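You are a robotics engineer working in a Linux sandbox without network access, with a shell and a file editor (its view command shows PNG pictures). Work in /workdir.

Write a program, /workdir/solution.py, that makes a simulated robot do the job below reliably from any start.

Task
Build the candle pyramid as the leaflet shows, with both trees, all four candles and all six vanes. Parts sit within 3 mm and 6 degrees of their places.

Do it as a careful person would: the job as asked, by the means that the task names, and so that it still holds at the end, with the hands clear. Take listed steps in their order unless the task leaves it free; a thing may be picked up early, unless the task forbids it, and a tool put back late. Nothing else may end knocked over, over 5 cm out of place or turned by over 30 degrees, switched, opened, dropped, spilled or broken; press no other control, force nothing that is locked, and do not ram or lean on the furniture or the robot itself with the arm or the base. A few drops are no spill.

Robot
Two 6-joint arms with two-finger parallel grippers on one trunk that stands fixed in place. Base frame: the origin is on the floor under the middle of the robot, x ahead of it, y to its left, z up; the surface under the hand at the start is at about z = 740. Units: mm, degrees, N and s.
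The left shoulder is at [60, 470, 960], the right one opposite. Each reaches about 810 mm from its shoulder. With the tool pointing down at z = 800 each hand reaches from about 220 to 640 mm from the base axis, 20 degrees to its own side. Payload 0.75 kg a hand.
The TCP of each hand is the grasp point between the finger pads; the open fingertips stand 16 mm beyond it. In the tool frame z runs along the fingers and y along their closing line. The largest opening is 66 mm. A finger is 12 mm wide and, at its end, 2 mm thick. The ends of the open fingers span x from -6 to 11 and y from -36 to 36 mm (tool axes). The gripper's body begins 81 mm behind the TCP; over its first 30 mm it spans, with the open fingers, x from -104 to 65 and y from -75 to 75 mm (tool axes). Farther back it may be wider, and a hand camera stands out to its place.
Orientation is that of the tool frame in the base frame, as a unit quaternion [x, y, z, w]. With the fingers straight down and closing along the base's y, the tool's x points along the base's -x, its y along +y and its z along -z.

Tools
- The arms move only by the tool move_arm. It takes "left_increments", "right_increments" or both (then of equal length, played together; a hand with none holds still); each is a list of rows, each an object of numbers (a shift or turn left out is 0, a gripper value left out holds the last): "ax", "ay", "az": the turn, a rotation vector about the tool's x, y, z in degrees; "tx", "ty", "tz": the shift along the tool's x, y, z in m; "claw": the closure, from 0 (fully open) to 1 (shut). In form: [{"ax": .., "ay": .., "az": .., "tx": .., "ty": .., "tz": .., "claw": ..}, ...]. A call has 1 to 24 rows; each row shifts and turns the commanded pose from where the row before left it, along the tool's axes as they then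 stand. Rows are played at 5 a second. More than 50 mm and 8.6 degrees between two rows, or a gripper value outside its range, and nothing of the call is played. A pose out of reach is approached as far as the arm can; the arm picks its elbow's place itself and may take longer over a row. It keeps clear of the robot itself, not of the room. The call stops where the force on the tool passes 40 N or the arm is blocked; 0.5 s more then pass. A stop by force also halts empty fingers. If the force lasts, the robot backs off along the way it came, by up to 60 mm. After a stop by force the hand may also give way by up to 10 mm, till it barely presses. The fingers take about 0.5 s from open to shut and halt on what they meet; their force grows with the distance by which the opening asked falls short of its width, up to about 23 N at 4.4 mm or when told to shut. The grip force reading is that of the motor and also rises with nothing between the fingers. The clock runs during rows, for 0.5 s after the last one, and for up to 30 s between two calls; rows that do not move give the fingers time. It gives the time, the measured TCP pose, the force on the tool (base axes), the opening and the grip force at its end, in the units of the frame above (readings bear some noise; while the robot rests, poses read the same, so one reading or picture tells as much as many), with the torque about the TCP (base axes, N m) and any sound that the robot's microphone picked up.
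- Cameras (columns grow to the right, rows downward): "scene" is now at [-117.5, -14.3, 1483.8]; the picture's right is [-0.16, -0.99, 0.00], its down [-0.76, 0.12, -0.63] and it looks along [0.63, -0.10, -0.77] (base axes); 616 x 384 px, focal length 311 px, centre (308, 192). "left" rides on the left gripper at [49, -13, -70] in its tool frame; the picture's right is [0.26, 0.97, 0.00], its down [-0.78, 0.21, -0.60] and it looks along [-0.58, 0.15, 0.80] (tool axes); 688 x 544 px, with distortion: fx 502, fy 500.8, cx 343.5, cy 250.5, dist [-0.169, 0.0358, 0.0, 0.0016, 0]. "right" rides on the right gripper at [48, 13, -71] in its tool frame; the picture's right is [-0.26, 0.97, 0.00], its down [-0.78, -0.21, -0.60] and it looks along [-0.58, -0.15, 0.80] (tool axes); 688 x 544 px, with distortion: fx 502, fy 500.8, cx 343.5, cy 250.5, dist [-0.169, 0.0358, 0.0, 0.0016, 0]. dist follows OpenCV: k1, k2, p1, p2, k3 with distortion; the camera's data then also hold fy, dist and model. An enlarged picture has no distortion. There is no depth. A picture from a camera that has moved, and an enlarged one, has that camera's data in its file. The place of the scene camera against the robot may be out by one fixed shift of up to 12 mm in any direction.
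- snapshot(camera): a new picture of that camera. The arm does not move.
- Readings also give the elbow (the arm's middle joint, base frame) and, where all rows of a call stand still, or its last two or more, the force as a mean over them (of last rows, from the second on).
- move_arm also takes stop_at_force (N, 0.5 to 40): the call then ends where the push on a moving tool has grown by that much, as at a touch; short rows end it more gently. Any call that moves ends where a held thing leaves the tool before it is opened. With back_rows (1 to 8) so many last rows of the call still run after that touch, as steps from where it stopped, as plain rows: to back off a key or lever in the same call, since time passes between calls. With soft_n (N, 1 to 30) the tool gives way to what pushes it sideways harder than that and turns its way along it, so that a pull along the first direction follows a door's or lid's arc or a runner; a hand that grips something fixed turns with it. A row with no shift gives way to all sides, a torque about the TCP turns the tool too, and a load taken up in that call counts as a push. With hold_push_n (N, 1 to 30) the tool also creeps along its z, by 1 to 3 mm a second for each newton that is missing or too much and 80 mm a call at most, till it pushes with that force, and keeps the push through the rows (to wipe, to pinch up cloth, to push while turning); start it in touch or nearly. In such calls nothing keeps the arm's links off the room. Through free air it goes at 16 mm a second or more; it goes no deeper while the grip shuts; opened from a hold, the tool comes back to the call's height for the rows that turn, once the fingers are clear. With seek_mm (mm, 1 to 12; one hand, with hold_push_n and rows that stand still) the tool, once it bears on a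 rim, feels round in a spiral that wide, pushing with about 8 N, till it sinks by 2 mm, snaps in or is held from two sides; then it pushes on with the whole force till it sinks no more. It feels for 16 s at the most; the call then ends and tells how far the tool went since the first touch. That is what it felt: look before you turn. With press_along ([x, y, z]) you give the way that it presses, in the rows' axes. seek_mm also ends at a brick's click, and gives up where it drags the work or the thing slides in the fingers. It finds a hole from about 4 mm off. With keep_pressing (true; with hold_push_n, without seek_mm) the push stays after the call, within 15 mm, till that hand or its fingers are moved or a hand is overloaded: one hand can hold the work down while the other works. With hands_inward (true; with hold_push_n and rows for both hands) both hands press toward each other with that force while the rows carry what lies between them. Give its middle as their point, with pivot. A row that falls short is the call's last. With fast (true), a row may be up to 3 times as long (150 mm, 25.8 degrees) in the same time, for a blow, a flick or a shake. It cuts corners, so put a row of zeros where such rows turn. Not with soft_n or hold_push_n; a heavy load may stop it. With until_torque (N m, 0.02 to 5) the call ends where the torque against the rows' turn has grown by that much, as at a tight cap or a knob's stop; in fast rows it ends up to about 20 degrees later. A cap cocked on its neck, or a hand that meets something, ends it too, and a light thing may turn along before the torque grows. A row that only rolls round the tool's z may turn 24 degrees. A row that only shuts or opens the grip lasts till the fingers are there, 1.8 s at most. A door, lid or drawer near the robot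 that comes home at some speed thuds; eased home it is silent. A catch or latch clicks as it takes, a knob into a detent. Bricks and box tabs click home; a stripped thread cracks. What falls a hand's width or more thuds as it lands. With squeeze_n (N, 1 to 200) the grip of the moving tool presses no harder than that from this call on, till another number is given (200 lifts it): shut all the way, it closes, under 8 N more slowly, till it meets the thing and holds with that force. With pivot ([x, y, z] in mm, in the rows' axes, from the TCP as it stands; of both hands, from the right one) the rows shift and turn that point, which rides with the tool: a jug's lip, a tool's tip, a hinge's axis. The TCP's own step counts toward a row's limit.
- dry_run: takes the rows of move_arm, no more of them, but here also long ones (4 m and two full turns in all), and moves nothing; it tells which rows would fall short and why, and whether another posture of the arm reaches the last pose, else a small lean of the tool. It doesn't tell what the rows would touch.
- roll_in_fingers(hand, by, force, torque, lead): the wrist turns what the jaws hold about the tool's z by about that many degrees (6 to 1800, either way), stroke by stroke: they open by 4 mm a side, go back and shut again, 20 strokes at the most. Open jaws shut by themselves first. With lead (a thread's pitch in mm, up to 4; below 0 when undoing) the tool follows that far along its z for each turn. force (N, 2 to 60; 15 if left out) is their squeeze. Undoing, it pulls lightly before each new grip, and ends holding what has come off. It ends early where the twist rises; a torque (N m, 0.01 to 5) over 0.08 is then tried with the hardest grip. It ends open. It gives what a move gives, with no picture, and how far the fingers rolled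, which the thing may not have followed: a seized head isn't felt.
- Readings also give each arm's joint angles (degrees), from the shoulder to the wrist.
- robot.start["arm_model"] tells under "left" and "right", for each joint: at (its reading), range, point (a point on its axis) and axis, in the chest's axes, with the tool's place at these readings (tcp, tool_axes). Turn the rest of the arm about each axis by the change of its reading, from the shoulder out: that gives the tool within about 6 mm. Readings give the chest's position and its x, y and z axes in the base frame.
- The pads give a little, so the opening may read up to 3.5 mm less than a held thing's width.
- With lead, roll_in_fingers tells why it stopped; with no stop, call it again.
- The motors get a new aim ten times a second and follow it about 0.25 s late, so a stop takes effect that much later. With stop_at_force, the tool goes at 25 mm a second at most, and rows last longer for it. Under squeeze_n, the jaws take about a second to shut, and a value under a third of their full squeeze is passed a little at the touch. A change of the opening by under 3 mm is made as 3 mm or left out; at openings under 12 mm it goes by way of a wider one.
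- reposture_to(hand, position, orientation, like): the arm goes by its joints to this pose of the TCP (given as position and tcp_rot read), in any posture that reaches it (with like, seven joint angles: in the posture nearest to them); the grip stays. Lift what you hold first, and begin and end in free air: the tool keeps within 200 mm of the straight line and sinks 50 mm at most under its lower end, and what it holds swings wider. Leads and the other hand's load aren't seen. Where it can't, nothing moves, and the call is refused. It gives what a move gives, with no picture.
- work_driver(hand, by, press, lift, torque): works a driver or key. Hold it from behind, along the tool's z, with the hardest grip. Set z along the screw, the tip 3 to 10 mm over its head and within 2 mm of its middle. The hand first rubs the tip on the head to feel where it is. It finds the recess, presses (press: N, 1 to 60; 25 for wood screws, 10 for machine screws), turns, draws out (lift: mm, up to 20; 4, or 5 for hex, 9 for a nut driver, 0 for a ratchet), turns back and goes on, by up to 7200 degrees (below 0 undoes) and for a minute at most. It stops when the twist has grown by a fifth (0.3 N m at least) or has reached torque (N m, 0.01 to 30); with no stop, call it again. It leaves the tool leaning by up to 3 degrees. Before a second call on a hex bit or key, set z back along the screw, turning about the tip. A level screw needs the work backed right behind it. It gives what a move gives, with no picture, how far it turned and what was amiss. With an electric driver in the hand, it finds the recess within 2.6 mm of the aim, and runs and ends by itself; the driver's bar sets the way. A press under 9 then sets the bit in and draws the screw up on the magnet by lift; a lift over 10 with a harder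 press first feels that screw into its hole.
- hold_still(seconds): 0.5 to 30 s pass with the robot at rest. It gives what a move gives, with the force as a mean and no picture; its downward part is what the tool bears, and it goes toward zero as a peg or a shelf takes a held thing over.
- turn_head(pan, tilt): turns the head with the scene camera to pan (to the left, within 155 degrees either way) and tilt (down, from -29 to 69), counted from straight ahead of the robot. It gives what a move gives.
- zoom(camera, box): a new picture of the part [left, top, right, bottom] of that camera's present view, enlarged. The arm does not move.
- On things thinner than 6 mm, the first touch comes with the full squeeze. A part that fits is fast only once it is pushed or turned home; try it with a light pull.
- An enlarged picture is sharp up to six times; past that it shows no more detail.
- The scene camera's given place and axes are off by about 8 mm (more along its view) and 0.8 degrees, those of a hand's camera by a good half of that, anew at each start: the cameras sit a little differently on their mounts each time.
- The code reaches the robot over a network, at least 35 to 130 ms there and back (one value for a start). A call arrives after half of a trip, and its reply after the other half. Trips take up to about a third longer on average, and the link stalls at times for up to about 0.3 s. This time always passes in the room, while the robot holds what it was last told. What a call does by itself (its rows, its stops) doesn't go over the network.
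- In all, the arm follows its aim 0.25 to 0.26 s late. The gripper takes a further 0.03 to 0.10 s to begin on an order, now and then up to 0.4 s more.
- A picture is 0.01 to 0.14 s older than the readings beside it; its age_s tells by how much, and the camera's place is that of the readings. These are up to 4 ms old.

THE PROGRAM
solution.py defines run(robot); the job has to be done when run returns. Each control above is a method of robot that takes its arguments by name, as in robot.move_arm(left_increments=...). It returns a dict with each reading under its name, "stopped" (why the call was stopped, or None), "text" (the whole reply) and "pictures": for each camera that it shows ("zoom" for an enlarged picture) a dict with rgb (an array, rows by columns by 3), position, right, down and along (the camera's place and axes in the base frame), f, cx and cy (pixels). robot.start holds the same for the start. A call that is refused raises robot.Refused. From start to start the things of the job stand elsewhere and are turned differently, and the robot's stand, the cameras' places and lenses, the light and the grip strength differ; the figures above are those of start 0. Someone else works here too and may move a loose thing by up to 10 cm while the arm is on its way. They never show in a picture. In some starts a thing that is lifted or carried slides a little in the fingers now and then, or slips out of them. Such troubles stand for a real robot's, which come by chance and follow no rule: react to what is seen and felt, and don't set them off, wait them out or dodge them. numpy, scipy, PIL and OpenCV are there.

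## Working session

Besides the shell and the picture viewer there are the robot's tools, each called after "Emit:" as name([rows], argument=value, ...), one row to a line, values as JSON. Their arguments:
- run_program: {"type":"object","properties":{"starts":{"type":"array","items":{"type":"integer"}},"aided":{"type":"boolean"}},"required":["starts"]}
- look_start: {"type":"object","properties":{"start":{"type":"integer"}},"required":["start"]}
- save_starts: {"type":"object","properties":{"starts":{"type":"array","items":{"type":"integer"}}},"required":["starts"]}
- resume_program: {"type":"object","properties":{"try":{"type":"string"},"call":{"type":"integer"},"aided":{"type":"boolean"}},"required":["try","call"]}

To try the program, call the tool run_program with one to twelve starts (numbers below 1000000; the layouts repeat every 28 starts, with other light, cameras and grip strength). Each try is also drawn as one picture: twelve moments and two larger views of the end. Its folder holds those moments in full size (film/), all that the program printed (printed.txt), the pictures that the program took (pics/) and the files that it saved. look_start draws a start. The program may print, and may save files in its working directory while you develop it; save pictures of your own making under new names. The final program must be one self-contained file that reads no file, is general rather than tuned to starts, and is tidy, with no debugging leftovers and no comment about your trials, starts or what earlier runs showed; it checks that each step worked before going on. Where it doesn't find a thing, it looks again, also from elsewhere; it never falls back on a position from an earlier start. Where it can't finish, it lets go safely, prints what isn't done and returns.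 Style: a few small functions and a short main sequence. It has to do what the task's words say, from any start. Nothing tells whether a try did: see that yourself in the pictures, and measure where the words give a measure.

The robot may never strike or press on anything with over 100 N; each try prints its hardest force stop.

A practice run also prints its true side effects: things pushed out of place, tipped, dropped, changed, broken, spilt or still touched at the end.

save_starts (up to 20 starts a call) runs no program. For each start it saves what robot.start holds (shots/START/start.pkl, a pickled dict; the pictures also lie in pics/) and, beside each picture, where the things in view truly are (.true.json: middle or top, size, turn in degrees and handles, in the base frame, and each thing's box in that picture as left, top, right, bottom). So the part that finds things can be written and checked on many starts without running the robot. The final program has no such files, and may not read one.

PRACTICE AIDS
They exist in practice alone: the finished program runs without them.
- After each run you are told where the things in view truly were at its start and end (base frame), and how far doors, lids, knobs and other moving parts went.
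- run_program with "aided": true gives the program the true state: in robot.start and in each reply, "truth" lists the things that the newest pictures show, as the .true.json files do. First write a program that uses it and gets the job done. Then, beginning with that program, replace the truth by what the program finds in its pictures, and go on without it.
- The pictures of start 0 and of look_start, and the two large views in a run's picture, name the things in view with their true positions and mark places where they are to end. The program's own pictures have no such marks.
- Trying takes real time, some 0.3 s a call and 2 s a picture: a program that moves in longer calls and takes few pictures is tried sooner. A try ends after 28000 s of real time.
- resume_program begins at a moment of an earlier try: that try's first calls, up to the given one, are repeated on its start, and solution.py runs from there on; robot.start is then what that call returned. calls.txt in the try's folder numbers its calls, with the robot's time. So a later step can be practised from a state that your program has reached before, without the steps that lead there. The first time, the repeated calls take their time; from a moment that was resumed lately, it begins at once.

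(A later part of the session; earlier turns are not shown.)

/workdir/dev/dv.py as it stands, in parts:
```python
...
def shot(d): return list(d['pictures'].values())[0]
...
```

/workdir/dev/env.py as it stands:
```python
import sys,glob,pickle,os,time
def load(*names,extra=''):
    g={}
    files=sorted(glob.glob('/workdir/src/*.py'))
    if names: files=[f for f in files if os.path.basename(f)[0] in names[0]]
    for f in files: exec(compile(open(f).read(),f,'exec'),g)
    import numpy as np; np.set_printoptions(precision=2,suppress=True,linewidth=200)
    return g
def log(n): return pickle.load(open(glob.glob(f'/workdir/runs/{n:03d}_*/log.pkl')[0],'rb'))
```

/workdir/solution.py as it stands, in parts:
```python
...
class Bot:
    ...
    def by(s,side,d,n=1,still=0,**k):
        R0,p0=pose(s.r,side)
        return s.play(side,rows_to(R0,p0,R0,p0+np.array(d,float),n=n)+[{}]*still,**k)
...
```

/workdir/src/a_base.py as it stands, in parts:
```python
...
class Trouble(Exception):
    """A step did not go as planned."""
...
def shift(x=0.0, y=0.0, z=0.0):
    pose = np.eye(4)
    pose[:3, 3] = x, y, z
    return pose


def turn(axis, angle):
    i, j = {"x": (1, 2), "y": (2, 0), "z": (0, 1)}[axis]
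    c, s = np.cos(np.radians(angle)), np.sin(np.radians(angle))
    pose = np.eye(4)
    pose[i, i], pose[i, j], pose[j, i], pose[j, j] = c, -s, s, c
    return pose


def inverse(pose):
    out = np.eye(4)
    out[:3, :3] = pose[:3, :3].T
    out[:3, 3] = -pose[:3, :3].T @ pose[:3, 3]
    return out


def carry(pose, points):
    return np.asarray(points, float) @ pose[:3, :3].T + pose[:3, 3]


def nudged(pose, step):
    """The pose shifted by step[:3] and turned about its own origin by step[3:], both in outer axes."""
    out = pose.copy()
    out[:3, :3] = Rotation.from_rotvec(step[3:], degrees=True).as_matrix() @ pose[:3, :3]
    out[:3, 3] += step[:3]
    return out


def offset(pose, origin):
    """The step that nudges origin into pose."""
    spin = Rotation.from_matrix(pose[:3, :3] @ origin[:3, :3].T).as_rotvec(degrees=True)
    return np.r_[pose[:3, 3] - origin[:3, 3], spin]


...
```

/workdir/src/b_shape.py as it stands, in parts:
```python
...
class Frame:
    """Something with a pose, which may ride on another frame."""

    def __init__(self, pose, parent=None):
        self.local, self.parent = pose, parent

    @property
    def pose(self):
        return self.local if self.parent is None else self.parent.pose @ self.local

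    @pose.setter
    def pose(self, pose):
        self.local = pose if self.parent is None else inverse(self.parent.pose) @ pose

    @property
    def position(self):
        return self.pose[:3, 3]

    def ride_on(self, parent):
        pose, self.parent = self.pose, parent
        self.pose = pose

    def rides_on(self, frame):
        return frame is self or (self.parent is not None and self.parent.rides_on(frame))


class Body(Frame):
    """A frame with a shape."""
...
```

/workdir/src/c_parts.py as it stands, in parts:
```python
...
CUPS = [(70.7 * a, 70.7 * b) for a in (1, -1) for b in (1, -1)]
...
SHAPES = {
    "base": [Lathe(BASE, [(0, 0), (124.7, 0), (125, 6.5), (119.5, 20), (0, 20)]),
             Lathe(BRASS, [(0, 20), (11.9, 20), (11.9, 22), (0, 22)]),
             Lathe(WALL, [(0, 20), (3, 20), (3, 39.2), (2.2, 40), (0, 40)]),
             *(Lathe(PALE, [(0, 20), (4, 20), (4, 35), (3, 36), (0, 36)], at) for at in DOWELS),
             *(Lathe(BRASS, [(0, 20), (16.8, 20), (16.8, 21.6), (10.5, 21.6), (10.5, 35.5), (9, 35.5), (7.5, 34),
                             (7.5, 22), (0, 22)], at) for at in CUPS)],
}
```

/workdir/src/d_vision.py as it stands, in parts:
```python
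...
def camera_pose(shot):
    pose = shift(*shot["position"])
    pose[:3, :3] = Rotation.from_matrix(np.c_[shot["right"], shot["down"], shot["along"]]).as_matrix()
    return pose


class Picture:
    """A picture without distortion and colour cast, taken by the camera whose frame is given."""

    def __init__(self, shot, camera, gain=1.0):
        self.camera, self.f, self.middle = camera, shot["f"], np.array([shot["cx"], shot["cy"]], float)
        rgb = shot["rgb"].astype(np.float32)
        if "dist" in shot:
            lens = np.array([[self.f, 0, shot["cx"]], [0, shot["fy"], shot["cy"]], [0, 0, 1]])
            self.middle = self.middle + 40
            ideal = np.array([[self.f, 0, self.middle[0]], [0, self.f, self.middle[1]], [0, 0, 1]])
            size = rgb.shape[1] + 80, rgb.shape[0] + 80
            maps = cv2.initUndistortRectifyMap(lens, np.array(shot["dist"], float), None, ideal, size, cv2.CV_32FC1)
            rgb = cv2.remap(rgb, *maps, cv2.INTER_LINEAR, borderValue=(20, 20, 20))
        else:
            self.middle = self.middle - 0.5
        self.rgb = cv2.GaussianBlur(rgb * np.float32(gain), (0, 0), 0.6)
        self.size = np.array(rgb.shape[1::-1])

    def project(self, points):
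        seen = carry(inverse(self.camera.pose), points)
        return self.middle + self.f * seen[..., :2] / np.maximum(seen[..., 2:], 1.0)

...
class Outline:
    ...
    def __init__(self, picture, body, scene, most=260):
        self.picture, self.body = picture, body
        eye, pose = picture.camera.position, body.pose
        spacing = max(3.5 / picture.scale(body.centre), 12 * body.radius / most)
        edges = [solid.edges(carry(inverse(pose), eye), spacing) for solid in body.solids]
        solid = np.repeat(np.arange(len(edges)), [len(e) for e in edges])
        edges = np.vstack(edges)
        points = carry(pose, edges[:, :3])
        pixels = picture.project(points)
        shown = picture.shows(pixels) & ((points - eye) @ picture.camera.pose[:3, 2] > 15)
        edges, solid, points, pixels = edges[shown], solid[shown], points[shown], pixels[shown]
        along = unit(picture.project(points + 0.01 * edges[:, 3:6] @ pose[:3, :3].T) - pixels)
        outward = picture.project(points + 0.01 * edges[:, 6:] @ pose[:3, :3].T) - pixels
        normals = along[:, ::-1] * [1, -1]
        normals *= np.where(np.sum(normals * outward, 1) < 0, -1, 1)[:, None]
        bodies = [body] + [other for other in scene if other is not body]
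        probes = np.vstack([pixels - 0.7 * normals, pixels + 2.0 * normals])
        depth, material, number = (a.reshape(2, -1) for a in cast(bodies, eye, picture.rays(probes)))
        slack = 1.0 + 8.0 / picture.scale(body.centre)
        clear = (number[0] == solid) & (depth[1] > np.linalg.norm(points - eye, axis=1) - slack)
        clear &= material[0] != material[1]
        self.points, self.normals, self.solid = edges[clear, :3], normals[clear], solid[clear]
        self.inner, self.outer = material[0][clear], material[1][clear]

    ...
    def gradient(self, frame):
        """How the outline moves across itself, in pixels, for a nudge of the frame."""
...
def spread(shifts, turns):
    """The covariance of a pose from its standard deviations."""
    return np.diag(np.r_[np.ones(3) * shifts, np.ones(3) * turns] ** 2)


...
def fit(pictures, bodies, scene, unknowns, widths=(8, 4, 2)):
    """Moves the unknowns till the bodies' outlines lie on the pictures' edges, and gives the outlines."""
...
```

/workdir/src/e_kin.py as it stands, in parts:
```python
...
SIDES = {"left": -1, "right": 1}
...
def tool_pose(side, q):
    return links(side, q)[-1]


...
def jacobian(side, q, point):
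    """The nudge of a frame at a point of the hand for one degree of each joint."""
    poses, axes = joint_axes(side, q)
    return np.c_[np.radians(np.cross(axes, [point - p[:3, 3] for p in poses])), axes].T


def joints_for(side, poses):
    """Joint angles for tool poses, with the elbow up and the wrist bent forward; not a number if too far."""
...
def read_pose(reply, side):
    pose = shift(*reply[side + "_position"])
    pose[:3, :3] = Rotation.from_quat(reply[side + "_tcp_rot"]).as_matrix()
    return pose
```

```bash
cd /workdir && cat > src/f_arm.py <<'E'


# ---------------------------------------------------------------- arms

WIDEST = 66.0


class Stance(Frame):
    """A hand as it stood at one reading, with its camera and its gripper."""

    def __init__(self, arm, joints, opening):
        super().__init__(np.eye(4))
        self.arm, self.joints, self.drift = arm, joints, arm.stance.drift if arm.stance else np.zeros(6)
        self.camera = Frame(arm.mount, self)
        self.gripper = [Body("palm", SHAPES["palm"], np.eye(4), self),
                        Body("finger", SHAPES["left finger"], shift(y=opening / 2), self),
                        Body("finger", SHAPES["right finger"], shift(y=-opening / 2), self)]

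    @property
    def pose(self):
        return self.local

    @pose.setter
    def pose(self, pose):
        self.local, self.drift = pose, offset(pose, self.expected())

    def expected(self):
        return tool_pose(self.arm.side, self.joints + self.arm.errors)

    def update(self):
        self.local, self.camera.local = nudged(self.expected(), self.drift), self.arm.mount


class Arm:
    """Knows where its hand truly is, and leads it there against the friction in the joints."""

    def __init__(self, robot, side):
        self.robot, self.side, self.load, self.stance = robot, side, None, None
        self.errors = np.zeros(6)
        self.mount = inverse(read_pose(robot.start, side)) @ camera_pose(robot.start["pictures"][side])
        self.lags = np.array([[-0.2, -1.4, -0.45, -0.3, -0.3, -0.3], [0.2, 0.25, 0.15, 0.3, 0.3, 0.3]])
        self.ways = np.zeros(6, int)
        self.note(robot.start)
        self.command = self.stance.joints + self.lags.mean(0)

    @property
    def pose(self):
        return self.stance.pose

    @property
    def joints(self):
        return self.stance.joints + self.errors

    def note(self, reply):
        self.opening, self.force = reply[self.side + "_opening"], np.array(reply[self.side + "_contact_force"])
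        joints = joints_for(self.side, read_pose(reply, self.side))
        told = np.delete(reply[self.side + "_joint angles"], 2)
        self.stance = Stance(self, joints if np.abs(joints - told).max() < 2 else told, self.opening)
        self.stance.update()
        if self.load is not None:
            self.load.parent = self.stance

    def joints_at(self, poses):
        """The true joint angles that put the hand at poses near its present one."""
        spin = Rotation.from_rotvec(-self.stance.drift[3:], degrees=True).as_matrix()
        poses = np.array(poses)
        poses[..., :3, :3], poses[..., :3, 3] = spin @ poses[..., :3, :3], poses[..., :3, 3] - self.stance.drift[:3]
        return joints_for(self.side, poses)

    def row_to(self, command):
        step = inverse(tool_pose(self.side, self.command)) @ tool_pose(self.side, command)
        self.command = command
        values = np.r_[step[:3, 3] / 1000, Rotation.from_matrix(step[:3, :3]).as_rotvec(degrees=True)]
        return dict(zip(("tx", "ty", "tz", "ax", "ay", "az"), values.tolist()))

    def rows_through(self, path, stride):
        rows, last = [], self.joints
        for joints in path:
            moving = np.abs(joints - last) > 0.015
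            self.ways = np.where(moving, joints > last, self.ways)
            command = np.where(moving, joints - self.errors + self.lags[self.ways, range(6)], self.command)
            way = np.linspace(self.command, command, 9)
            poses = [tool_pose(self.side, q) for q in way]
            steps = np.array([offset(b, a) for a, b in zip(poses, poses[1:])])
            count = 8 * max(np.linalg.norm(steps[:, :3], axis=1).max() / (stride if len(path) < 4 or rows else 30),
                            np.linalg.norm(steps[:, 3:], axis=1).max() / 7.5, np.abs(way[1] - way[0]).max() / 11)
            rows += [self.row_to(q) for q in np.linspace(way[0], way[-1], int(count) + 2)[1:]]
            last = np.where(moving, joints, last)
        return rows

    def play(self, rows):
        for first in range(0, len(rows), 24):
            reply = self.robot.move_arm(**{self.side + "_increments": rows[first:first + 24]})
            self.note(reply)
            if reply["stopped"]:
                self.command = self.stance.joints + self.lags.mean(0)
                raise Trouble(f"the {self.side} arm was stopped: {reply['stopped']}")

    def follow(self, path, stride=42.0, free=True):
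        """Goes through joint angles. In free air it learns how far each joint trails its command."""
        if not np.isfinite(path).all():
            raise Trouble(f"the {self.side} arm cannot reach there")
        before, ways, travel = self.command, self.ways, np.abs(path[-1] - self.joints)
        self.play(self.rows_through(path, stride))
        if free:
            news = np.clip(self.command - self.stance.joints - self.lags[self.ways, range(6)], -0.7, 0.7)
            news *= (self.command != before) * np.array([0.9, 0.9, 0.9, 0.5, 0.5, 0.5])
            self.lags[self.ways, range(6)] += news
            self.lags[1 - self.ways, range(6)] += news * ((self.ways == ways) | (travel > 3))
            middle, gap = self.lags.mean(0), np.clip(self.lags[1] - self.lags[0], 0.2, [1, 2.4, 1.4, 1.4, 1.4, 1.4])
            self.lags = self.lags[self.ways, range(6)] + (np.array([[0], [1]]) - self.ways) * gap

    def line(self, goal, stride=8.0, free=True):
        """Goes straight to a pose near by."""
        step = offset(goal, self.pose)
        count = int(max(np.linalg.norm(step[:3]) / stride, np.linalg.norm(step[3:]) / 4)) + 1
        self.follow(self.joints_at([nudged(self.pose, step * (k + 1) / count) for k in range(count)]), 42.0, free)

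    def miss(self, goal, point):
        """The nudge about a point of the hand that is still wanting."""
        return offset(goal @ shift(*point), self.pose @ shift(*point))

    def settle(self, goal, point=(0, 0, 0), within=0.5, tries=6, free=True):
        """Trims the pose. The wrist sticks and slips, so the last small errors are left to the other joints."""
        for _ in range(tries):
            miss, slopes = self.miss(goal, point), jacobian(self.side, self.joints, carry(self.pose, point))
            aligned = np.linalg.norm(miss[3:]) < 0.6 + 0.4 * within
            if aligned and np.linalg.norm(miss[:3]) < within:
                return
            step = np.zeros(6) if aligned else self.joints_at(goal) - self.joints
            step[3:] *= np.abs(step[3:]) > 0.3
            step[:3] = np.linalg.solve(slopes[:3, :3].T @ slopes[:3, :3] + 0.02 * np.eye(3),
                                       slopes[:3, :3].T @ (miss[:3] - slopes[:3, 3:] @ step[3:]))
            self.follow([self.joints + step], free=free)

    def open_to(self, opening):
        self.play([{"claw": float(np.clip(1 - opening / WIDEST, 0, 1))}])


class Calibration:
    """The errors of an arm's joint readings and of its camera's mount, as the unknown of a fit."""
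    covariance = block_diag(2.5 ** 2 * np.eye(6), spread(3.5, 0.5))

    def __init__(self, arm):
        self.arm, self.home, self.stances = arm, arm.mount, []

    def strain(self):
        return np.r_[self.arm.errors, offset(self.arm.mount, self.home)]

    def slopes(self, outline):
        stance = outline.picture.camera.parent
        if stance not in self.stances:
            return np.zeros((len(outline.points), 12))
        by_joint = jacobian(self.arm.side, stance.joints + self.arm.errors, stance.position)
        axes = stance.pose[:3, :3]
        return np.c_[outline.gradient(stance) @ by_joint, outline.gradient(stance.camera) @ block_diag(axes, axes)]

    def move(self, step):
        self.arm.errors, self.arm.mount = self.arm.errors + step[:6], nudged(self.arm.mount, step[6:])
        for stance in {*self.stances, self.arm.stance}:
            stance.update()


class Drift:
    """What is left of the error of one stance, as the unknown of a fit."""

    def __init__(self, stance, covariance):
        self.stance, self.covariance = stance, covariance

    def strain(self):
        return self.stance.drift

    def slopes(self, outline):
        return outline.gradient(self.stance)

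    def move(self, step):
        self.stance.drift = self.stance.drift + step
        self.stance.update()
E
python - <<'E'
import re
p='/workdir/src/f_arm.py'; s=open(p).read()
s=s.replace('''    @property
    def pose(self):
        return self.local

    @pose.setter
    def pose(self, pose):
        self.local, self.drift = pose, offset(pose, self.expected())

    def expected(self):
        return tool_pose(self.arm.side, self.joints + self.arm.errors)

    def update(self):
        self.local, self.camera.local = nudged(self.expected(), self.drift), self.arm.mount
''','''        self.update()

    def update(self):
        self.local = nudged(tool_pose(self.arm.side, self.joints + self.arm.errors), self.drift)
        self.camera.local = self.arm.mount
''').replace("self)]\n\n        self.update()","self)]\n        self.update()").replace("        self.stance.update()\n        if self.load","        if self.load").replace("middle, gap = self.lags.mean(0), np.clip","gap = np.clip")
open(p,'w').write(s)
p='/workdir/src/c_parts.py'; s=open(p).read()
s=s.replace('''for at in CUPS)],
''','''for at in CUPS)],
    "palm": [box(ROBOT, (-30, 30), (-50, 50), (-150, -90))],
    "left finger": [box(ROBOT, (-6, 6), (0, 3), (-80, 10))],
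    "right finger": [box(ROBOT, (-6, 6), (-3, 0), (-80, 10))],
''')
open(p,'w').write(s)
p='/workdir/src/d_vision.py'; s=open(p).read()
s=s.replace('''    def __init__(self, shot, camera, gain=1.0):
        self.camera, self.f, self.middle = camera, shot["f"], np.array([shot["cx"], shot["cy"]], float)
''','''    def __init__(self, shot, camera, gain=1.0, grippers=()):
        self.camera, self.f, self.middle = camera, shot["f"], np.array([shot["cx"], shot["cy"]], float)
        self.grippers = list(grippers)
''').replace("[other for other in scene if other is not body]","[other for other in scene + picture.grippers if other is not body]")
open(p,'w').write(s)
E
cat > dev/rec.py <<'E'
# ---- dev recorder
import pickle as _pk, time as _tm, traceback as _tb
np.set_printoptions(precision=2,suppress=True,linewidth=220)
class Rec:
    def __init__(s,robot):
        s._r=robot; s.start=robot.start; s.Refused=robot.Refused; s.log=[s._strip('start',{},robot.start)]; s.tag=None
    def _strip(s,name,k,r):
        d={a:b for a,b in r.items() if a!='pictures'}
        if r.get('pictures'): d['pictures']={c:{**p,'rgb':cv2.imencode('.png',p['rgb'],[cv2.IMWRITE_PNG_COMPRESSION,1])[1].tobytes()} for c,p in r['pictures'].items()}
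        d['call']=name; d['args']=k; d['tag']=getattr(s,'tag',None) if 'tag' in s.__dict__ else None; return d
    def __getattr__(s,name):
        def f(**k):
            r=getattr(s._r,name)(**k); s.log.append(s._strip(name,k,r)); return r
        return f
    def save(s): _pk.dump(s.log,open('log.pkl','wb'))
def recorded(fn):
    def run(robot):
        r=Rec(robot); t=_tm.process_time()
        try: fn(r)
        except Exception: _tb.print_exc(file=__import__('sys').stdout)
        finally: r.save(); print('calls',len(r.log),'cpu',round(_tm.process_time()-t))
    return run
E
cat > build.sh <<'E'
#!/bin/bash
# build.sh MODS [tail.py] : dev build; "build.sh final" : the deliverable
cd /workdir
if [ "$1" = final ]; then cat src/*.py > solution.py; else cat src/[$1]_*.py dev/rec.py $2 > solution.py; echo "run=recorded(run)" >> solution.py; fi
python -c "import ast;ast.parse(open('solution.py').read())" && wc -l solution.py
E
chmod +x build.sh
cat >> dev/dv.py <<'E'
class Lazy(dict):
    def __getitem__(s,k):
        v=dict.__getitem__(s,k)
        return cv2.imdecode(np.frombuffer(v,np.uint8),1) if k=='rgb' and isinstance(v,bytes) else v
def rlog(path):
    p=glob.glob(f'/workdir/runs/{path}*/log.pkl')[0]; L=pickle.load(open(p,'rb'))
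    for d in L:
        if d.get('pictures'): d['pictures']={c:Lazy(v) for c,v in d['pictures'].items()}
    return L
class Fake:
    Refused=type('Refused',(Exception,),{})
    def __init__(s,L): s.L=L; s.start=L[0]; s.i=0
    def __getattr__(s,name):
        def f(**k):
            s.i+=1; d=s.L[s.i]; assert d['call']==name,(s.i,d['call'],name); return d
        return f
E
cat > dev/t_arm.py <<'E'
def aim(az,tilt,roll=0): return turn('z',az)@turn('y',180-tilt)@turn('z',roll)
def run(robot):
    arms={s:Arm(robot,s) for s in SIDES}; rng=np.random.default_rng(1)
    for s,a in arms.items(): a.follow([a.joints_at(shift(280,-SIDES[s]*540,1100)@aim(0,0))])
    for s,a in arms.items():
        sg=SIDES[s]; H=[]
        for k in range(10):
            T=shift(rng.uniform(380,520),-sg*rng.uniform(60,400),rng.uniform(930,1000))@aim(sg*rng.uniform(10,70),rng.uniform(10,45),rng.uniform(-40,40))
            a.follow([a.joints_at(T)]); m0=a.miss(T,(0,0,30)); n=len(robot.log); a.settle(T,(0,0,30),0.4,8); m1=a.miss(T,(0,0,30)); n=len(robot.log)-n
            E=[]
            for d in (10,20,25,30,35):
                G=shift(z=-d)@T; a.line(G); E.append(a.miss(G,(0,0,30)))
            E=np.array(E)
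            print(s,'first',m0[:3],round(np.linalg.norm(m0[3:]),2),'n',n,m1[:3],round(np.linalg.norm(m1[3:]),2),'| lat',np.hypot(E[:,0],E[:,1]),'z',E[:,2],'rot',np.linalg.norm(E[:,3:],axis=1).max().round(2),'lags',a.lags.mean(0),a.lags[1]-a.lags[0])
        a.follow([a.joints_at(shift(280,-SIDES[s]*540,1100)@aim(0,0))])
    a=arms['right']; robot.turn_head(pan=0,tilt=45)
    for op in (66,20):
        a.open_to(op)
        for roll in (range(-160,161,20) if op==66 else range(160,-161,-40)):
            T=shift(330,40,1080)@aim(90,90,0); q=joints_for('right',T); q[5]=roll; a.follow([q]); robot.tag=f'hull{op}'
            sh=robot.start['pictures']['scene']; 
            if roll==-160 and op==66: full=robot.snapshot(camera='scene')['pictures']['scene']; P=Picture(full,Frame(camera_pose(full)))
            for back,w in ((100,280),(25,100)):
                u,v=P.project(carry(a.pose,[0,0,-back])); h=w*384/616
                robot.zoom(camera='scene',box=[int(u-w/2),int(v-h/2),int(u+w/2),int(v+h/2)])
            robot.tag=None
    for s,a in arms.items():
        for op in (66,40,20,8):
            a.open_to(op); robot.tag='own'; robot.snapshot(camera=s); robot.tag=None
E
./build.sh a-f dev/t_arm.py
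```

```text
785 solution.py
```

Emit:
run_program(starts=[0])

```text
start 0: the program ran to its end; ended at 308 s after 368 calls; force stops 0; side effects: none; picture: runs/010_start0/film.png
truly, at the start (base frame, mm): pyramid base middle [495.0, -122.0, 760.0], turned -89.0 degrees; slim candle middle [375.0, -328.0, 783.0], turned -93.0 degrees; slim candle middle [371.0, -394.0, 783.0], turned -93.0 degrees; slim candle middle [368.0, -460.0, 783.0], turned -93.0 degrees; slim candle middle [364.0, -526.0, 783.0], turned -93.0 degrees; turntable middle [520.0, -340.0, 771.0], turned 6.0 degrees; little fir tree middle [303.0, -178.0, 772.0], turned 135.0 degrees; little fir tree middle [293.0, -443.0, 772.0], turned -58.0 degrees; turned post middle [538.0, -462.0, 806.0], turned -93.0 degrees; turned post middle [536.0, -510.0, 806.0], turned -93.0 degrees; cross beam middle [669.0, -483.0, 759.0], turned 57.0 degrees; centre shaft middle [533.0, -558.0, 810.0], turned -93.0 degrees; fan hub middle [443.0, -556.0, 773.0], turned 35.0 degrees; fan vane middle [429.0, 410.0, 752.0], turned 110.0 degrees; fan vane middle [340.0, 248.0, 753.0], turned 1.0 degrees; fan vane middle [403.0, 95.0, 756.0], turned -151.0 degrees
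truly, at the end (base frame, mm): pyramid base middle [495.0, -122.0, 760.0], turned -89.0 degrees; slim candle middle [375.0, -328.0, 783.0], turned -93.0 degrees; slim candle middle [371.0, -394.0, 783.0], turned -93.0 degrees; slim candle middle [368.0, -460.0, 783.0], turned -93.0 degrees; slim candle middle [364.0, -526.0, 783.0], turned -93.0 degrees; turntable middle [520.0, -340.0, 771.0], turned 6.0 degrees; little fir tree middle [303.0, -178.0, 772.0], turned 135.0 degrees; little fir tree middle [293.0, -443.0, 772.0], turned -58.0 degrees; turned post middle [538.0, -462.0, 806.0], turned -93.0 degrees; turned post middle [536.0, -510.0, 806.0], turned -93.0 degrees; centre shaft middle [533.0, -558.0, 810.0], turned -93.0 degrees; fan hub middle [443.0, -556.0, 773.0], turned 35.0 degrees; fan vane middle [429.0, 410.0, 752.0], turned 110.0 degrees; fan vane middle [340.0, 248.0, 753.0], turned 1.0 degrees; fan vane middle [403.0, 95.0, 756.0], turned -151.0 degrees; fan vane middle [576.0, 317.0, 755.0], turned 18.0 degrees
z [-1.36  0.82 -0.6  -0.18  0.64] rot 0.35 lags [ 0.22 -0.4  -0.51 -0.69 -0.01  0.43] [0.35 1.08 0.8  0.2  0.61 0.21]
left first [3.29 1.04 0.1 ] 0.41 n 8 [ 0.25  0.19 -0.5 ] 0.2 | lat [0.95 0.29 0.33 0.57 0.76] z [-1.9  -0.42  0.67  0.38 -1.03] rot 0.34 lags [-0.01 -0.36 -0.44 -0.04  0.01  0.16] [0.36 1.29 0.85 0.2  0.61 0.2 ]
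right first [ 3.15 -1.86 12.06] 1.49 n 8 [0.58 0.4  2.58] 0.29 | lat [0.81 0.44 0.62 0.6  0.19] z [ 0.81  0.05 -0.35  0.42  0.25] rot 0.39 lags [ 0.11 -1.03 -0.41  0.15  0.04  0.12] [0.4  1.65 0.78 0.77 0.6  1.18]
right first [-0.49 -1.99 -3.84] 0.67 n 4 [-0.06 -0.18 -0.14] 0.62 | lat [1.62 1.03 0.58 0.4  1.05] z [ 1.28 -0.24  0.45 -0.06  0.08] rot 0.36 lags [ 0.08 -0.91 -0.05  0.04 -0.01  0.25] [0.36 1.41 0.55 0.46 0.5  0.85]
right first [2.81 0.46 3.82] 0.58 n 8 [ 0.13 -0.94  1.64] 0.48 | lat [2.15 1.54 1.33 0.85 0.53] z [-2.58  0.41  0.12  0.4  -0.53] rot 0.71 lags [ 0.07 -1.1  -0.31 -0.21 -0.06  0.05] [0.34 1.48 1.3  0.28 0.5  0.57]
right first [-0.73 -0.18 -2.07] 0.56 n 8 [ 0.05 -0.6  -0.06] 0.54 | lat [0.83 0.93 1.44 0.33 0.63] z [-0.97 -0.3  -0.09  0.72  0.34] rot 0.51 lags [ 0.02 -1.07  0.04 -0.11 -0.24  0.3 ] [0.39 1.4  0.79 0.39 0.5  0.36]
right first [ 3.22 -1.26  4.24] 0.38 n 8 [-0.93 -0.51 -2.16] 0.38 | lat [0.66 1.12 0.55 0.8  0.57] z [-3.88  2.37 -0.55 -1.08 -0.39] rot 0.35 lags [-0.01 -1.43  0.2   0.04 -0.2   0.01] [0.28 1.83 0.76 0.33 0.6  0.45]
right first [-0.    1.54 -1.33] 0.42 n 8 [-0.44 -0.37  1.27] 0.35 | lat [2.   1.07 0.75 0.32 0.54] z [-0.03 -0.37  0.47  1.59 -0.49] rot 0.43 lags [-0.   -1.37 -0.09  0.12  0.1  -0.09] [0.34 1.48 0.84 0.46 0.66 0.45]
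right first [-0.43  0.12 -4.83] 0.73 n 8 [ 0.56 -0.94  0.46] 0.5 | lat [1.28 0.64 0.35 0.72 0.77] z [-0.43  0.1  -0.48  0.89 -0.81] rot 0.32 lags [ 0.01 -0.81 -0.26 -0.11  0.08  0.28] [0.24 1.12 0.99 0.46 0.66 0.45]
right first [2.35 0.91 1.72] 0.45 n 8 [-0.96 -0.23 -2.44] 0.24 | lat [1.04 0.41 0.55 0.52 0.42] z [-0.4  -0.43  0.13 -0.12  0.56] rot 0.43 lags [-0.08 -1.02  0.03 -0.07 -0.15  0.03] [0.39 1.25 0.8  0.51 0.66 0.5 ]
right first [2.5  0.16 2.93] 0.35 n 8 [0.71 0.99 0.76] 0.33 | lat [2.63 0.83 0.45 0.39 0.53] z [-1.5  -0.3  -0.01 -0.21 -0.72] rot 0.61 lags [-0.03 -1.28  0.04  0.04 -0.28 -0.08] [0.39 1.63 1.16 0.47 0.7  0.56]
right first [ 1.59 -0.23  0.39] 0.27 n 8 [ 0.03  0.08 -1.77] 0.47 | lat [1.85 0.38 0.95 1.05 0.94] z [-1.63  0.34 -1.11 -0.54 -0.03] rot 0.61 lags [ 0.05 -1.24 -0.1   0.23  0.01 -0.11] [0.37 1.69 0.77 0.61 0.7  0.2 ]
calls 369 cpu 5
```

```bash
cd /workdir/dev && cat > s.py <<'E'
import os; os.environ['MODS']='abcdef'
from dv import *
L=rlog('010')
side='right'
a=Arm(Fake(L),side); T=tool_pose(side,a.command); prev=None; out=[]
for i,d in enumerate(L[1:],1):
    rows=d['args'].get(side+'_increments')
    if not rows: continue
    for r in rows:
        S=shift(*(1000*r.get(k,0) for k in('tx','ty','tz'))); S[:3,:3]=Rotation.from_rotvec([r.get(k,0) for k in('ax','ay','az')],degrees=True).as_matrix(); T=T@S
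    c=joints_for(side,T); q=joints_for(side,read_pose(d,side)); out.append((i,len(rows),c,q,d['time']))
for (i,n,c,q,t),(_,_,c0,q0,t0) in list(zip(out[1:],out))[28:72]:
    print(i,n,round(t-t0,1),'dc',np.clip(c-c0,-9,9),'dq',np.clip(q-q0,-9,9),'lag',c-q)
E
python s.py
```

```text
161 1 0.7 dc [-0.    0.    0.09  0.   -0.   -0.  ] dq [ 0.14  0.01  0.03 -0.25 -0.05  0.3 ] lag [ 0.21 -1.66 -0.03 -0.05 -0.05  0.11]
162 1 0.8 dc [-0.51 -0.02  0.12  0.    0.    0.  ] dq [-0.06 -0.04  0.17 -0.34 -0.08  0.43] lag [-0.24 -1.64 -0.08  0.29  0.03 -0.32]
163 1 0.8 dc [0.64 0.   0.05 0.   0.   0.  ] dq [ 0.19 -0.06 -0.    0.57  0.1  -0.32] lag [ 0.22 -1.58 -0.03 -0.28 -0.07 -0.01]
164 1 0.8 dc [-0.72  1.45 -0.78 -0.   -0.    0.  ] dq [-0.36  0.03 -0.11 -0.07  0.11 -0.23] lag [-0.14 -0.16 -0.7  -0.21 -0.18  0.23]
165 1 0.7 dc [ 0.5   0.07 -0.04  0.    0.    0.  ] dq [ 0.27  0.25  0.06 -0.27 -0.23  0.39] lag [ 0.09 -0.34 -0.8   0.06  0.05 -0.17]
166 2 1.0 dc [-0.36  0.51  1.61 -0.92 -1.55  0.97] dq [-0.13  0.66  0.23 -0.61 -0.81  0.76] lag [-0.14 -0.49  0.58 -0.25 -0.69  0.05]
167 2 1.0 dc [ 0.    0.54  1.65 -0.68 -1.84  0.65] dq [ 0.01  0.52  1.91 -1.32 -2.19  1.2 ] lag [-0.15 -0.46  0.32  0.4  -0.34 -0.5 ]
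168 1 0.8 dc [-0.    0.37  0.32  0.4  -0.74 -0.68] dq [-0.14  0.2   0.5   1.27 -0.92 -1.59] lag [-0.01 -0.29  0.14 -0.47 -0.16  0.41]
169 1 0.7 dc [ 0.25  0.54  0.29 -0.97 -0.67  1.38] dq [ 0.04  0.72  0.05 -1.2  -0.42  1.6 ] lag [ 0.21 -0.47  0.38 -0.24 -0.41  0.19]
170 1 0.8 dc [ 0.09  0.24  0.65 -0.53 -0.85  0.62] dq [ 0.05  0.13  0.7  -0.22 -0.99  0.26] lag [ 0.24 -0.36  0.33 -0.54 -0.27  0.55]
171 12 2.9 dc [-9.   -9.    9.    9.   -5.32 -9.  ] dq [-9.  -9.   9.   9.  -5.5 -9. ] lag [-0.28 -1.65  0.39  0.56 -0.09 -0.6 ]
172 1 0.8 dc [-0.    1.59  0.13  0.   -0.   -0.  ] dq [-0.11  0.2   0.3   0.72  0.01 -0.77] lag [-0.17 -0.26  0.22 -0.16 -0.1   0.17]
173 1 0.7 dc [-0.16 -1.47 -1.41 -0.    0.    0.  ] dq [-0.05 -0.25 -0.31 -0.51  0.06  0.42] lag [-0.28 -1.48 -0.88  0.35 -0.17 -0.25]
174 1 0.8 dc [ 0.44  1.43  1.23  0.    0.   -0.  ] dq [ 0.14  0.23  0.17  0.09 -0.24  0.06] lag [ 0.03 -0.28  0.19  0.26  0.08 -0.31]
175 1 0.8 dc [-0.33 -1.3   0.1   0.   -0.   -0.  ] dq [ 0.01 -0.07  0.12 -0.18  0.3  -0.04] lag [-0.32 -1.51  0.17  0.44 -0.22 -0.27]
176 1 0.8 dc [-0.03  1.3  -1.3  -0.    0.    0.  ] dq [-0.2   0.21 -0.66  0.13  0.26 -0.11] lag [-0.15 -0.42 -0.47  0.31 -0.48 -0.17]
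177 1 0.7 dc [ 0.43 -1.17  0.95  0.   -0.   -0.  ] dq [ 0.26 -0.08  0.19 -0.32 -0.22  0.28] lag [ 0.02 -1.51  0.29  0.62 -0.26 -0.45]
178 1 0.8 dc [-0.24 -0.06  0.21 -0.    0.    0.  ] dq [-0.07 -0.05  0.27  0.42 -0.11 -0.51] lag [-0.16 -1.51  0.22  0.21 -0.15  0.06]
179 1 0.7 dc [-0.08 -0.03  0.05  0.   -0.   -0.  ] dq [ 0.05  0.01 -0.07 -0.27  0.14  0.42] lag [-0.28 -1.55  0.35  0.48 -0.29 -0.36]
180 2 1.0 dc [-0.19  1.93  1.14  1.34 -1.73 -1.36] dq [-0.18  0.49  1.51  1.45 -2.2  -1.5 ] lag [-0.29 -0.12 -0.02  0.36  0.19 -0.22]
181 2 0.9 dc [-0.02  1.19  0.72  1.23 -1.64 -1.23] dq [-0.23  1.37  0.48  2.01 -1.29 -2.1 ] lag [-0.08 -0.29  0.21 -0.41 -0.16  0.65]
182 1 0.8 dc [ 0.39  0.34  0.68  0.02 -0.99  0.19] dq [ 0.04  0.23  0.65 -0.19 -0.61  0.6 ] lag [ 0.26 -0.18  0.24 -0.21 -0.54  0.25]
183 1 0.7 dc [ 0.15  0.57  0.53  0.98 -1.14 -1.35] dq [ 0.2   0.79  0.25  0.49 -1.02 -1.19] lag [ 0.21 -0.4   0.52  0.29 -0.66  0.09]
184 1 0.8 dc [-0.38  0.31  0.72  0.92 -1.08 -0.8 ] dq [ 0.01  0.28  0.81  1.16 -1.24 -0.88] lag [-0.18 -0.37  0.43  0.04 -0.5   0.17]
185 8 2.1 dc [ 9.  9. -9. -9.  9.  9.] dq [ 9.  9. -9. -9.  9.  9.] lag [-0.03 -0.21 -1.38 -0.44  0.66  0.4 ]
186 1 0.8 dc [-0.67 -1.57 -0.01  0.    0.   -0.  ] dq [-0.78  0.   -0.87 -0.24  0.75 -0.03] lag [ 0.08 -1.78 -0.52 -0.2  -0.1   0.42]
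187 1 0.7 dc [ 0.74  1.77 -0.29 -0.   -0.    0.  ] dq [ 0.72  0.23 -0.21 -0.2  -0.2   0.27] lag [ 0.1  -0.23 -0.6   0.    0.1   0.16]
188 1 0.8 dc [-0.26 -1.63  0.95  0.   -0.   -0.  ] dq [-0.02  0.09  0.35 -0.12  0.15  0.17] lag [-0.13 -1.95 -0.    0.12 -0.05 -0.02]
189 1 0.7 dc [ 0.   -0.1  -0.92  0.    0.   -0.  ] dq [-0.17 -0.15 -0.05  0.4   0.02 -0.24] lag [ 0.04 -1.9  -0.87 -0.28 -0.06  0.23]
190 1 0.8 dc [ 0.1   1.74 -0.29 -0.    0.    0.  ] dq [-0.01  0.29 -0.54 -0.04  0.12 -0.07] lag [ 0.16 -0.45 -0.62 -0.24 -0.19  0.3 ]
191 1 0.7 dc [ 0.05 -1.64  0.94 -0.   -0.    0.  ] dq [ 0.01  0.06  0.15 -0.04 -0.06 -0.07] lag [ 0.2  -2.16  0.17 -0.2  -0.13  0.37]
192 1 0.8 dc [ 0.06 -0.26  0.    0.   -0.   -0.  ] dq [ 0.01 -0.04  0.13  0.05  0.03  0.04] lag [ 0.24 -2.37  0.04 -0.25 -0.17  0.33]
193 1 0.7 dc [ 0.03 -0.2  -0.84  0.    0.   -0.  ] dq [ 0.04 -0.2  -0.53 -0.11  0.12  0.18] lag [ 0.23 -2.38 -0.26 -0.14 -0.28  0.15]
194 2 1.0 dc [-0.32 -0.01  2.71  0.18 -1.98  0.31] dq [ 0.02 -0.2   1.96 -0.06 -1.91  0.11] lag [-0.11 -2.19  0.49  0.1  -0.35  0.34]
195 2 0.9 dc [-0.05  2.06  1.88 -0.54 -1.84  0.33] dq [-0.01  0.23  2.64 -0.42 -2.46  0.48] lag [-0.15 -0.36 -0.27 -0.03  0.26  0.19]
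196 1 0.7 dc [-0.04  0.25  0.13  0.35 -0.6  -0.28] dq [ 0.03  0.28 -0.05 -0.07 -0.32 -0.01] lag [-0.22 -0.39 -0.1   0.39 -0.01 -0.08]
197 1 0.8 dc [-0.07  0.12  0.8   0.08 -0.85  0.55] dq [-0.14  0.26  0.31  0.28 -0.33  0.  ] lag [-0.14 -0.53  0.38  0.19 -0.54  0.46]
198 1 0.7 dc [ 0.39  0.    1.15 -0.53 -1.1   0.27] dq [ 0.13  0.1   0.93 -0.31 -0.92  0.63] lag [ 0.12 -0.63  0.6  -0.02 -0.72  0.1 ]
199 3 1.2 dc [-1.51 -7.56  8.03 -0.56  3.31  9.  ] dq [-1.28 -6.37  8.77 -0.71  1.96  9.  ] lag [-0.11 -1.82 -0.14  0.13  0.62  0.28]
200 1 0.7 dc [ 0.35  2.07 -0.91 -0.   -0.    0.  ] dq [ 0.24  0.48 -0.17 -0.13  0.66  0.49] lag [ 0.01 -0.22 -0.88  0.26 -0.04 -0.2 ]
201 1 0.8 dc [-0.23  0.14 -0.63  0.    0.    0.  ] dq [-0.09  0.23 -0.61  0.26  0.06 -0.1 ] lag [-0.13 -0.31 -0.9   0.01 -0.1  -0.11]
202 1 0.7 dc [-0.05 -1.74 -0.1   0.   -0.   -0.  ] dq [-0.   -0.01 -0.22 -0.04 -0.02 -0.01] lag [-0.18 -2.05 -0.78  0.05 -0.08 -0.1 ]
203 1 0.8 dc [-0.03 -0.08  0.95 -0.   -0.    0.  ] dq [-0.05 -0.14  0.   -0.13 -0.06 -0.01] lag [-0.16 -1.99  0.16  0.18 -0.02 -0.08]
204 1 0.7 dc [ 0.26  1.76  0.18 -0.   -0.    0.  ] dq [-0.02  0.14  0.32  0.08  0.03 -0.01] lag [ 0.13 -0.37  0.03  0.1  -0.06 -0.08]
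```

```bash
cd /workdir && cat > dev/t_arm.py <<'E'
def aim(az,tilt,roll=0): return turn('z',az)@turn('y',180-tilt)@turn('z',roll)
def run(robot):
    arms={s:Arm(robot,s) for s in SIDES}; rng=np.random.default_rng(1)
    a=arms['left']; a.follow([a.joints_at(shift(280,540,1100)@aim(0,0))])
    a=arms['right']; T=shift(420,-200,900)@aim(40,15); a.follow([a.joints_at(T)]); print(a.joints)
    def series(name,rows,n=10,**k):
        E=[]; g=None
        for i in range(n):
            r=robot.move_arm(right_increments=rows(i),**k); a.note(r); E.append(np.r_[a.stance.joints,a.pose[:3,3]])
            if g is None and name in('tiny',): robot.tag=name; robot.snapshot(camera='right'); robot.tag=None
        E=np.array(E); print(name,'sd',E[1:].std(0),'mean',E.mean(0)-np.r_[a.command,tool_pose('right',a.command)[:3,3]])
        return E
    series('null',lambda i:[{}])
    print(series('tiny',lambda i:[{'tx':1e-5*(-1)**i}]).round(2))
    series('tiny+3null',lambda i:[{'tx':1e-5*(-1)**i},{},{},{}])
    series('0.2mm',lambda i:[{'tx':2e-4},{'tx':-2e-4}])
    series('2mm',lambda i:[{'tx':2e-3},{'tx':-2e-3}])
    series('20mm',lambda i:[{'tz':-2e-2},{'tz':2e-2}])
    series('20mm+3null',lambda i:[{'tz':-2e-2},{'tz':2e-2},{},{},{}])
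    series('20mm slow',lambda i:[{'tz':-2e-2}]+[{'tz':2e-3}]*10)
    series('20mm saf',lambda i:[{'tz':-2e-2},{'tz':2e-2}],stop_at_force=30)
    E=[]
    for i in range(8):
        a.note(robot.hold_still(seconds=0.5)); E.append(np.r_[a.stance.joints,a.pose[:3,3]])
    print('hold',np.std(E,0))
E
./build.sh a-f dev/t_arm.py
```

```text
781 solution.py
```

Emit:
run_program(starts=[0])

```text
start 0: the program ran to its end; ended at 137 s after 110 calls; force stops 0; side effects: none; picture: runs/011_start0/film.png
truly, at the start (base frame, mm): pyramid base middle [495.0, -122.0, 760.0], turned -89.0 degrees; slim candle middle [375.0, -328.0, 783.0], turned -93.0 degrees; slim candle middle [371.0, -394.0, 783.0], turned -93.0 degrees; slim candle middle [368.0, -460.0, 783.0], turned -93.0 degrees; slim candle middle [364.0, -526.0, 783.0], turned -93.0 degrees; turntable middle [520.0, -340.0, 771.0], turned 6.0 degrees; little fir tree middle [303.0, -178.0, 772.0], turned 135.0 degrees; little fir tree middle [293.0, -443.0, 772.0], turned -58.0 degrees; turned post middle [538.0, -462.0, 806.0], turned -93.0 degrees; turned post middle [536.0, -510.0, 806.0], turned -93.0 degrees; cross beam middle [669.0, -483.0, 759.0], turned 57.0 degrees; centre shaft middle [533.0, -558.0, 810.0], turned -93.0 degrees; fan hub middle [443.0, -556.0, 773.0], turned 35.0 degrees; fan vane middle [429.0, 410.0, 752.0], turned 110.0 degrees; fan vane middle [340.0, 248.0, 753.0], turned 1.0 degrees; fan vane middle [403.0, 95.0, 756.0], turned -151.0 degrees
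truly, at the end (base frame, mm): pyramid base middle [495.0, -122.0, 760.0], turned -89.0 degrees; slim candle middle [375.0, -328.0, 783.0], turned -93.0 degrees; slim candle middle [371.0, -394.0, 783.0], turned -93.0 degrees; slim candle middle [368.0, -460.0, 783.0], turned -93.0 degrees; slim candle middle [364.0, -526.0, 783.0], turned -93.0 degrees; turntable middle [520.0, -340.0, 771.0], turned 6.0 degrees; little fir tree middle [303.0, -178.0, 772.0], turned 135.0 degrees; little fir tree middle [293.0, -443.0, 772.0], turned -58.0 degrees; turned post middle [538.0, -462.0, 806.0], turned -93.0 degrees; turned post middle [536.0, -510.0, 806.0], turned -93.0 degrees; cross beam middle [669.0, -483.0, 759.0], turned 57.0 degrees; centre shaft middle [533.0, -558.0, 810.0], turned -93.0 degrees; fan hub middle [443.0, -556.0, 773.0], turned 35.0 degrees; fan vane middle [429.0, 410.0, 752.0], turned 110.0 degrees; fan vane middle [340.0, 248.0, 753.0], turned 1.0 degrees; fan vane middle [403.0, 95.0, 756.0], turned -151.0 degrees
[ 36.54  14.88 103.88   1.51  47.14  -4.65]
null sd [0.04 0.04 0.08 0.1  0.04 0.11 0.4  0.26 0.15] mean [-0.14  0.22  0.47  0.    0.5  -0.16 -3.12 -3.65 -4.79]
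tiny sd [0.01 0.03 0.05 0.02 0.04 0.02 0.17 0.16 0.06] mean [-0.12  0.3   0.3  -0.    0.43 -0.14 -2.27 -2.85 -4.4 ]
[[  36.51   15.2   103.44    1.59   47.02   -4.77  418.8  -199.3   896.3 ]
 [  36.53   15.21  103.42    1.59   47.02   -4.75  418.8  -199.2   896.3 ]
 [  36.54   15.17  103.48    1.54   46.89   -4.71  418.9  -199.1   896.4 ]
 [  36.54   15.18  103.46    1.55   46.9    -4.72  419.   -199.1   896.4 ]
 [  36.55   15.19  103.45    1.54   46.9    -4.7   419.   -199.    896.4 ]
 [  36.55   15.21  103.41    1.54   46.92   -4.7   419.1  -198.9   896.4 ]
 [  36.54   15.23  103.39    1.54   46.92   -4.71  419.2  -198.9   896.4 ]
 [  36.55   15.23  103.37    1.54   46.94   -4.7   419.2  -198.8   896.5 ]
 [  36.55   15.24  103.35    1.54   46.95   -4.71  419.3  -198.8   896.5 ]
 [  36.56   15.25  103.33    1.54   46.96   -4.69  419.3  -198.7   896.5 ]]
tiny+3null sd [0.01 0.01 0.03 0.02 0.07 0.02 0.1  0.1  0.07] mean [-0.12  0.35  0.24 -0.04  0.35 -0.12 -1.76 -2.6  -4.43]
0.2mm sd [0.02 0.04 0.06 0.01 0.01 0.03 0.12 0.27 0.05] mean [-0.09  0.43  0.18 -0.06  0.29 -0.08 -1.48 -2.18 -4.64]
2mm sd [0.01 0.01 0.01 0.   0.02 0.01 0.   0.05 0.12] mean [-0.05  0.53  0.11 -0.08  0.26 -0.03 -1.33 -1.71 -5.  ]
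20mm sd [0.03 0.11 0.08 0.05 0.1  0.05 0.19 0.18 0.65] mean [-0.09  0.33  0.04 -0.02  0.57 -0.1  -1.6  -2.08 -3.34]
20mm+3null sd [0.02 0.1  0.04 0.05 0.09 0.05 0.17 0.13 0.67] mean [-0.1   0.34 -0.09  0.04  0.55 -0.17 -0.97 -1.49 -2.66]
20mm slow sd [0.01 0.07 0.05 0.02 0.03 0.07 0.18 0.15 0.36] mean [-0.1   0.36 -0.19  0.04  0.56 -0.19 -0.5  -1.22 -2.28]
20mm saf sd [0.02 0.05 0.04 0.03 0.06 0.04 0.21 0.22 0.3 ] mean [-0.12  0.3  -0.2   0.02  0.6  -0.15 -0.45 -1.36 -1.81]
hold [0.01 0.02 0.03 0.   0.04 0.01 0.05 0.05 0.25]
calls 111 cpu 1
```

```bash
cd /workdir && cat runs/011*/printed.txt | cut -c1-200
```

```text
[ 36.54  14.88 103.88   1.51  47.14  -4.65]
null sd [0.04 0.04 0.08 0.1  0.04 0.11 0.4  0.26 0.15] mean [-0.14  0.22  0.47  0.    0.5  -0.16 -3.12 -3.65 -4.79]
tiny sd [0.01 0.03 0.05 0.02 0.04 0.02 0.17 0.16 0.06] mean [-0.12  0.3   0.3  -0.    0.43 -0.14 -2.27 -2.85 -4.4 ]
[[  36.51   15.2   103.44    1.59   47.02   -4.77  418.8  -199.3   896.3 ]
 [  36.53   15.21  103.42    1.59   47.02   -4.75  418.8  -199.2   896.3 ]
 [  36.54   15.17  103.48    1.54   46.89   -4.71  418.9  -199.1   896.4 ]
 [  36.54   15.18  103.46    1.55   46.9    -4.72  419.   -199.1   896.4 ]
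 [  36.55   15.19  103.45    1.54   46.9    -4.7   419.   -199.    896.4 ]
 [  36.55   15.21  103.41    1.54   46.92   -4.7   419.1  -198.9   896.4 ]
 [  36.54   15.23  103.39    1.54   46.92   -4.71  419.2  -198.9   896.4 ]
 [  36.55   15.23  103.37    1.54   46.94   -4.7   419.2  -198.8   896.5 ]
 [  36.55   15.24  103.35    1.54   46.95   -4.71  419.3  -198.8   896.5 ]
 [  36.56   15.25  103.33    1.54   46.96   -4.69  419.3  -198.7   896.5 ]]
tiny+3null sd [0.01 0.01 0.03 0.02 0.07 0.02 0.1  0.1  0.07] mean [-0.12  0.35  0.24 -0.04  0.35 -0.12 -1.76 -2.6  -4.43]
0.2mm sd [0.02 0.04 0.06 0.01 0.01 0.03 0.12 0.27 0.05] mean [-0.09  0.43  0.18 -0.06  0.29 -0.08 -1.48 -2.18 -4.64]
2mm sd [0.01 0.01 0.01 0.   0.02 0.01 0.   0.05 0.12] mean [-0.05  0.53  0.11 -0.08  0.26 -0.03 -1.33 -1.71 -5.  ]
20mm sd [0.03 0.11 0.08 0.05 0.1  0.05 0.19 0.18 0.65] mean [-0.09  0.33  0.04 -0.02  0.57 -0.1  -1.6  -2.08 -3.34]
20mm+3null sd [0.02 0.1  0.04 0.05 0.09 0.05 0.17 0.13 0.67] mean [-0.1   0.34 -0.09  0.04  0.55 -0.17 -0.97 -1.49 -2.66]
20mm slow sd [0.01 0.07 0.05 0.02 0.03 0.07 0.18 0.15 0.36] mean [-0.1   0.36 -0.19  0.04  0.56 -0.19 -0.5  -1.22 -2.28]
20mm saf sd [0.02 0.05 0.04 0.03 0.06 0.04 0.21 0.22 0.3 ] mean [-0.12  0.3  -0.2   0.02  0.6  -0.15 -0.45 -1.36 -1.81]
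hold [0.01 0.02 0.03 0.   0.04 0.01 0.05 0.05 0.25]
calls 111 cpu 1
```

```bash
cd /workdir && python - <<'E'
p='/workdir/src/f_arm.py'; s=open(p).read()
s=s.replace('''        joints = joints_for(self.side, read_pose(reply, self.side))
        told = np.delete(reply[self.side + "_joint angles"], 2)
        self.stance = Stance(self, joints if np.abs(joints - told).max() < 2 else told, self.opening)
''','''        self.stance = Stance(self, read_joints(reply, self.side), self.opening)
''').replace("self.play(self.rows_through(path, stride))","self.play(self.rows_through(path, stride) + [{}, {}])")
open(p,'w').write(s)
p='/workdir/src/e_kin.py'; s=open(p).read()
s+='''

def read_joints(reply, side):
    """The joint angles of a reply, refined by the tool's pose, which is read more finely."""
    q = np.delete(reply[side + "_joint angles"], 2)
    pose, trust = tool_pose(side, q), np.array([0.3, 0.3, 0.3, 0.8, 0.8, 0.8])
    slopes = np.vstack([trust[:, None] * jacobian(side, q, pose[:3, 3]), np.eye(6)])
    return q + np.linalg.lstsq(slopes, np.r_[trust * offset(read_pose(reply, side), pose), np.zeros(6)], rcond=None)[0]
'''
open(p,'w').write(s)
E
cat > dev/t_arm.py <<'E'
def aim(az,tilt,roll=0): return turn('z',az)@turn('y',180-tilt)@turn('z',roll)
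def run(robot):
    arms={s:Arm(robot,s) for s in SIDES}; rng=np.random.default_rng(1)
    a=arms['left']; a.follow([a.joints_at(shift(280,540,1100)@aim(0,0))])
    s='right'; a=arms[s]; sg=1
    f=a.follow; H=[]
    def follow(path,*x,**k):
        c,q=a.command,a.stance.joints; f(path,*x,**k); H.append(f'want {np.clip(path[-1]-q,-9,9)} dc {np.clip(a.command-c,-9,9)} dq {np.clip(a.stance.joints-q,-9,9)} lag {a.command-a.stance.joints}')
    a.follow=follow; out=[]
    for k in range(12):
        T=shift(rng.uniform(380,520),-sg*rng.uniform(60,400),rng.uniform(930,1000))@aim(sg*rng.uniform(10,70),rng.uniform(10,45),rng.uniform(-40,40))
        a.follow([a.joints_at(T)]); m0=a.miss(T,(0,0,30)); n=len(robot.log); a.settle(T,(0,0,30),0.5,8); m1=a.miss(T,(0,0,30)); n=len(robot.log)-n
        E=[]; H.append('line')
        for d in (10,20,25,30,35):
            G=shift(z=-d)@T; a.line(G); E.append(a.miss(G,(0,0,30)))
        E=np.array(E); H.append(f'next {a.joints}')
        out.append(f'first {m0[:3]} {np.linalg.norm(m0[3:]):.2f} n {n} {m1[:3]} {np.linalg.norm(m1[3:]):.2f} | lat {np.hypot(E[:,0],E[:,1])} z {E[:,2]} rot {np.linalg.norm(E[:,3:],axis=1).max():.2f}')
    open('hist.txt','w').write('\n'.join(H)); print('\n'.join(out))
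E
./build.sh a-f dev/t_arm.py
```

```text
780 solution.py
```

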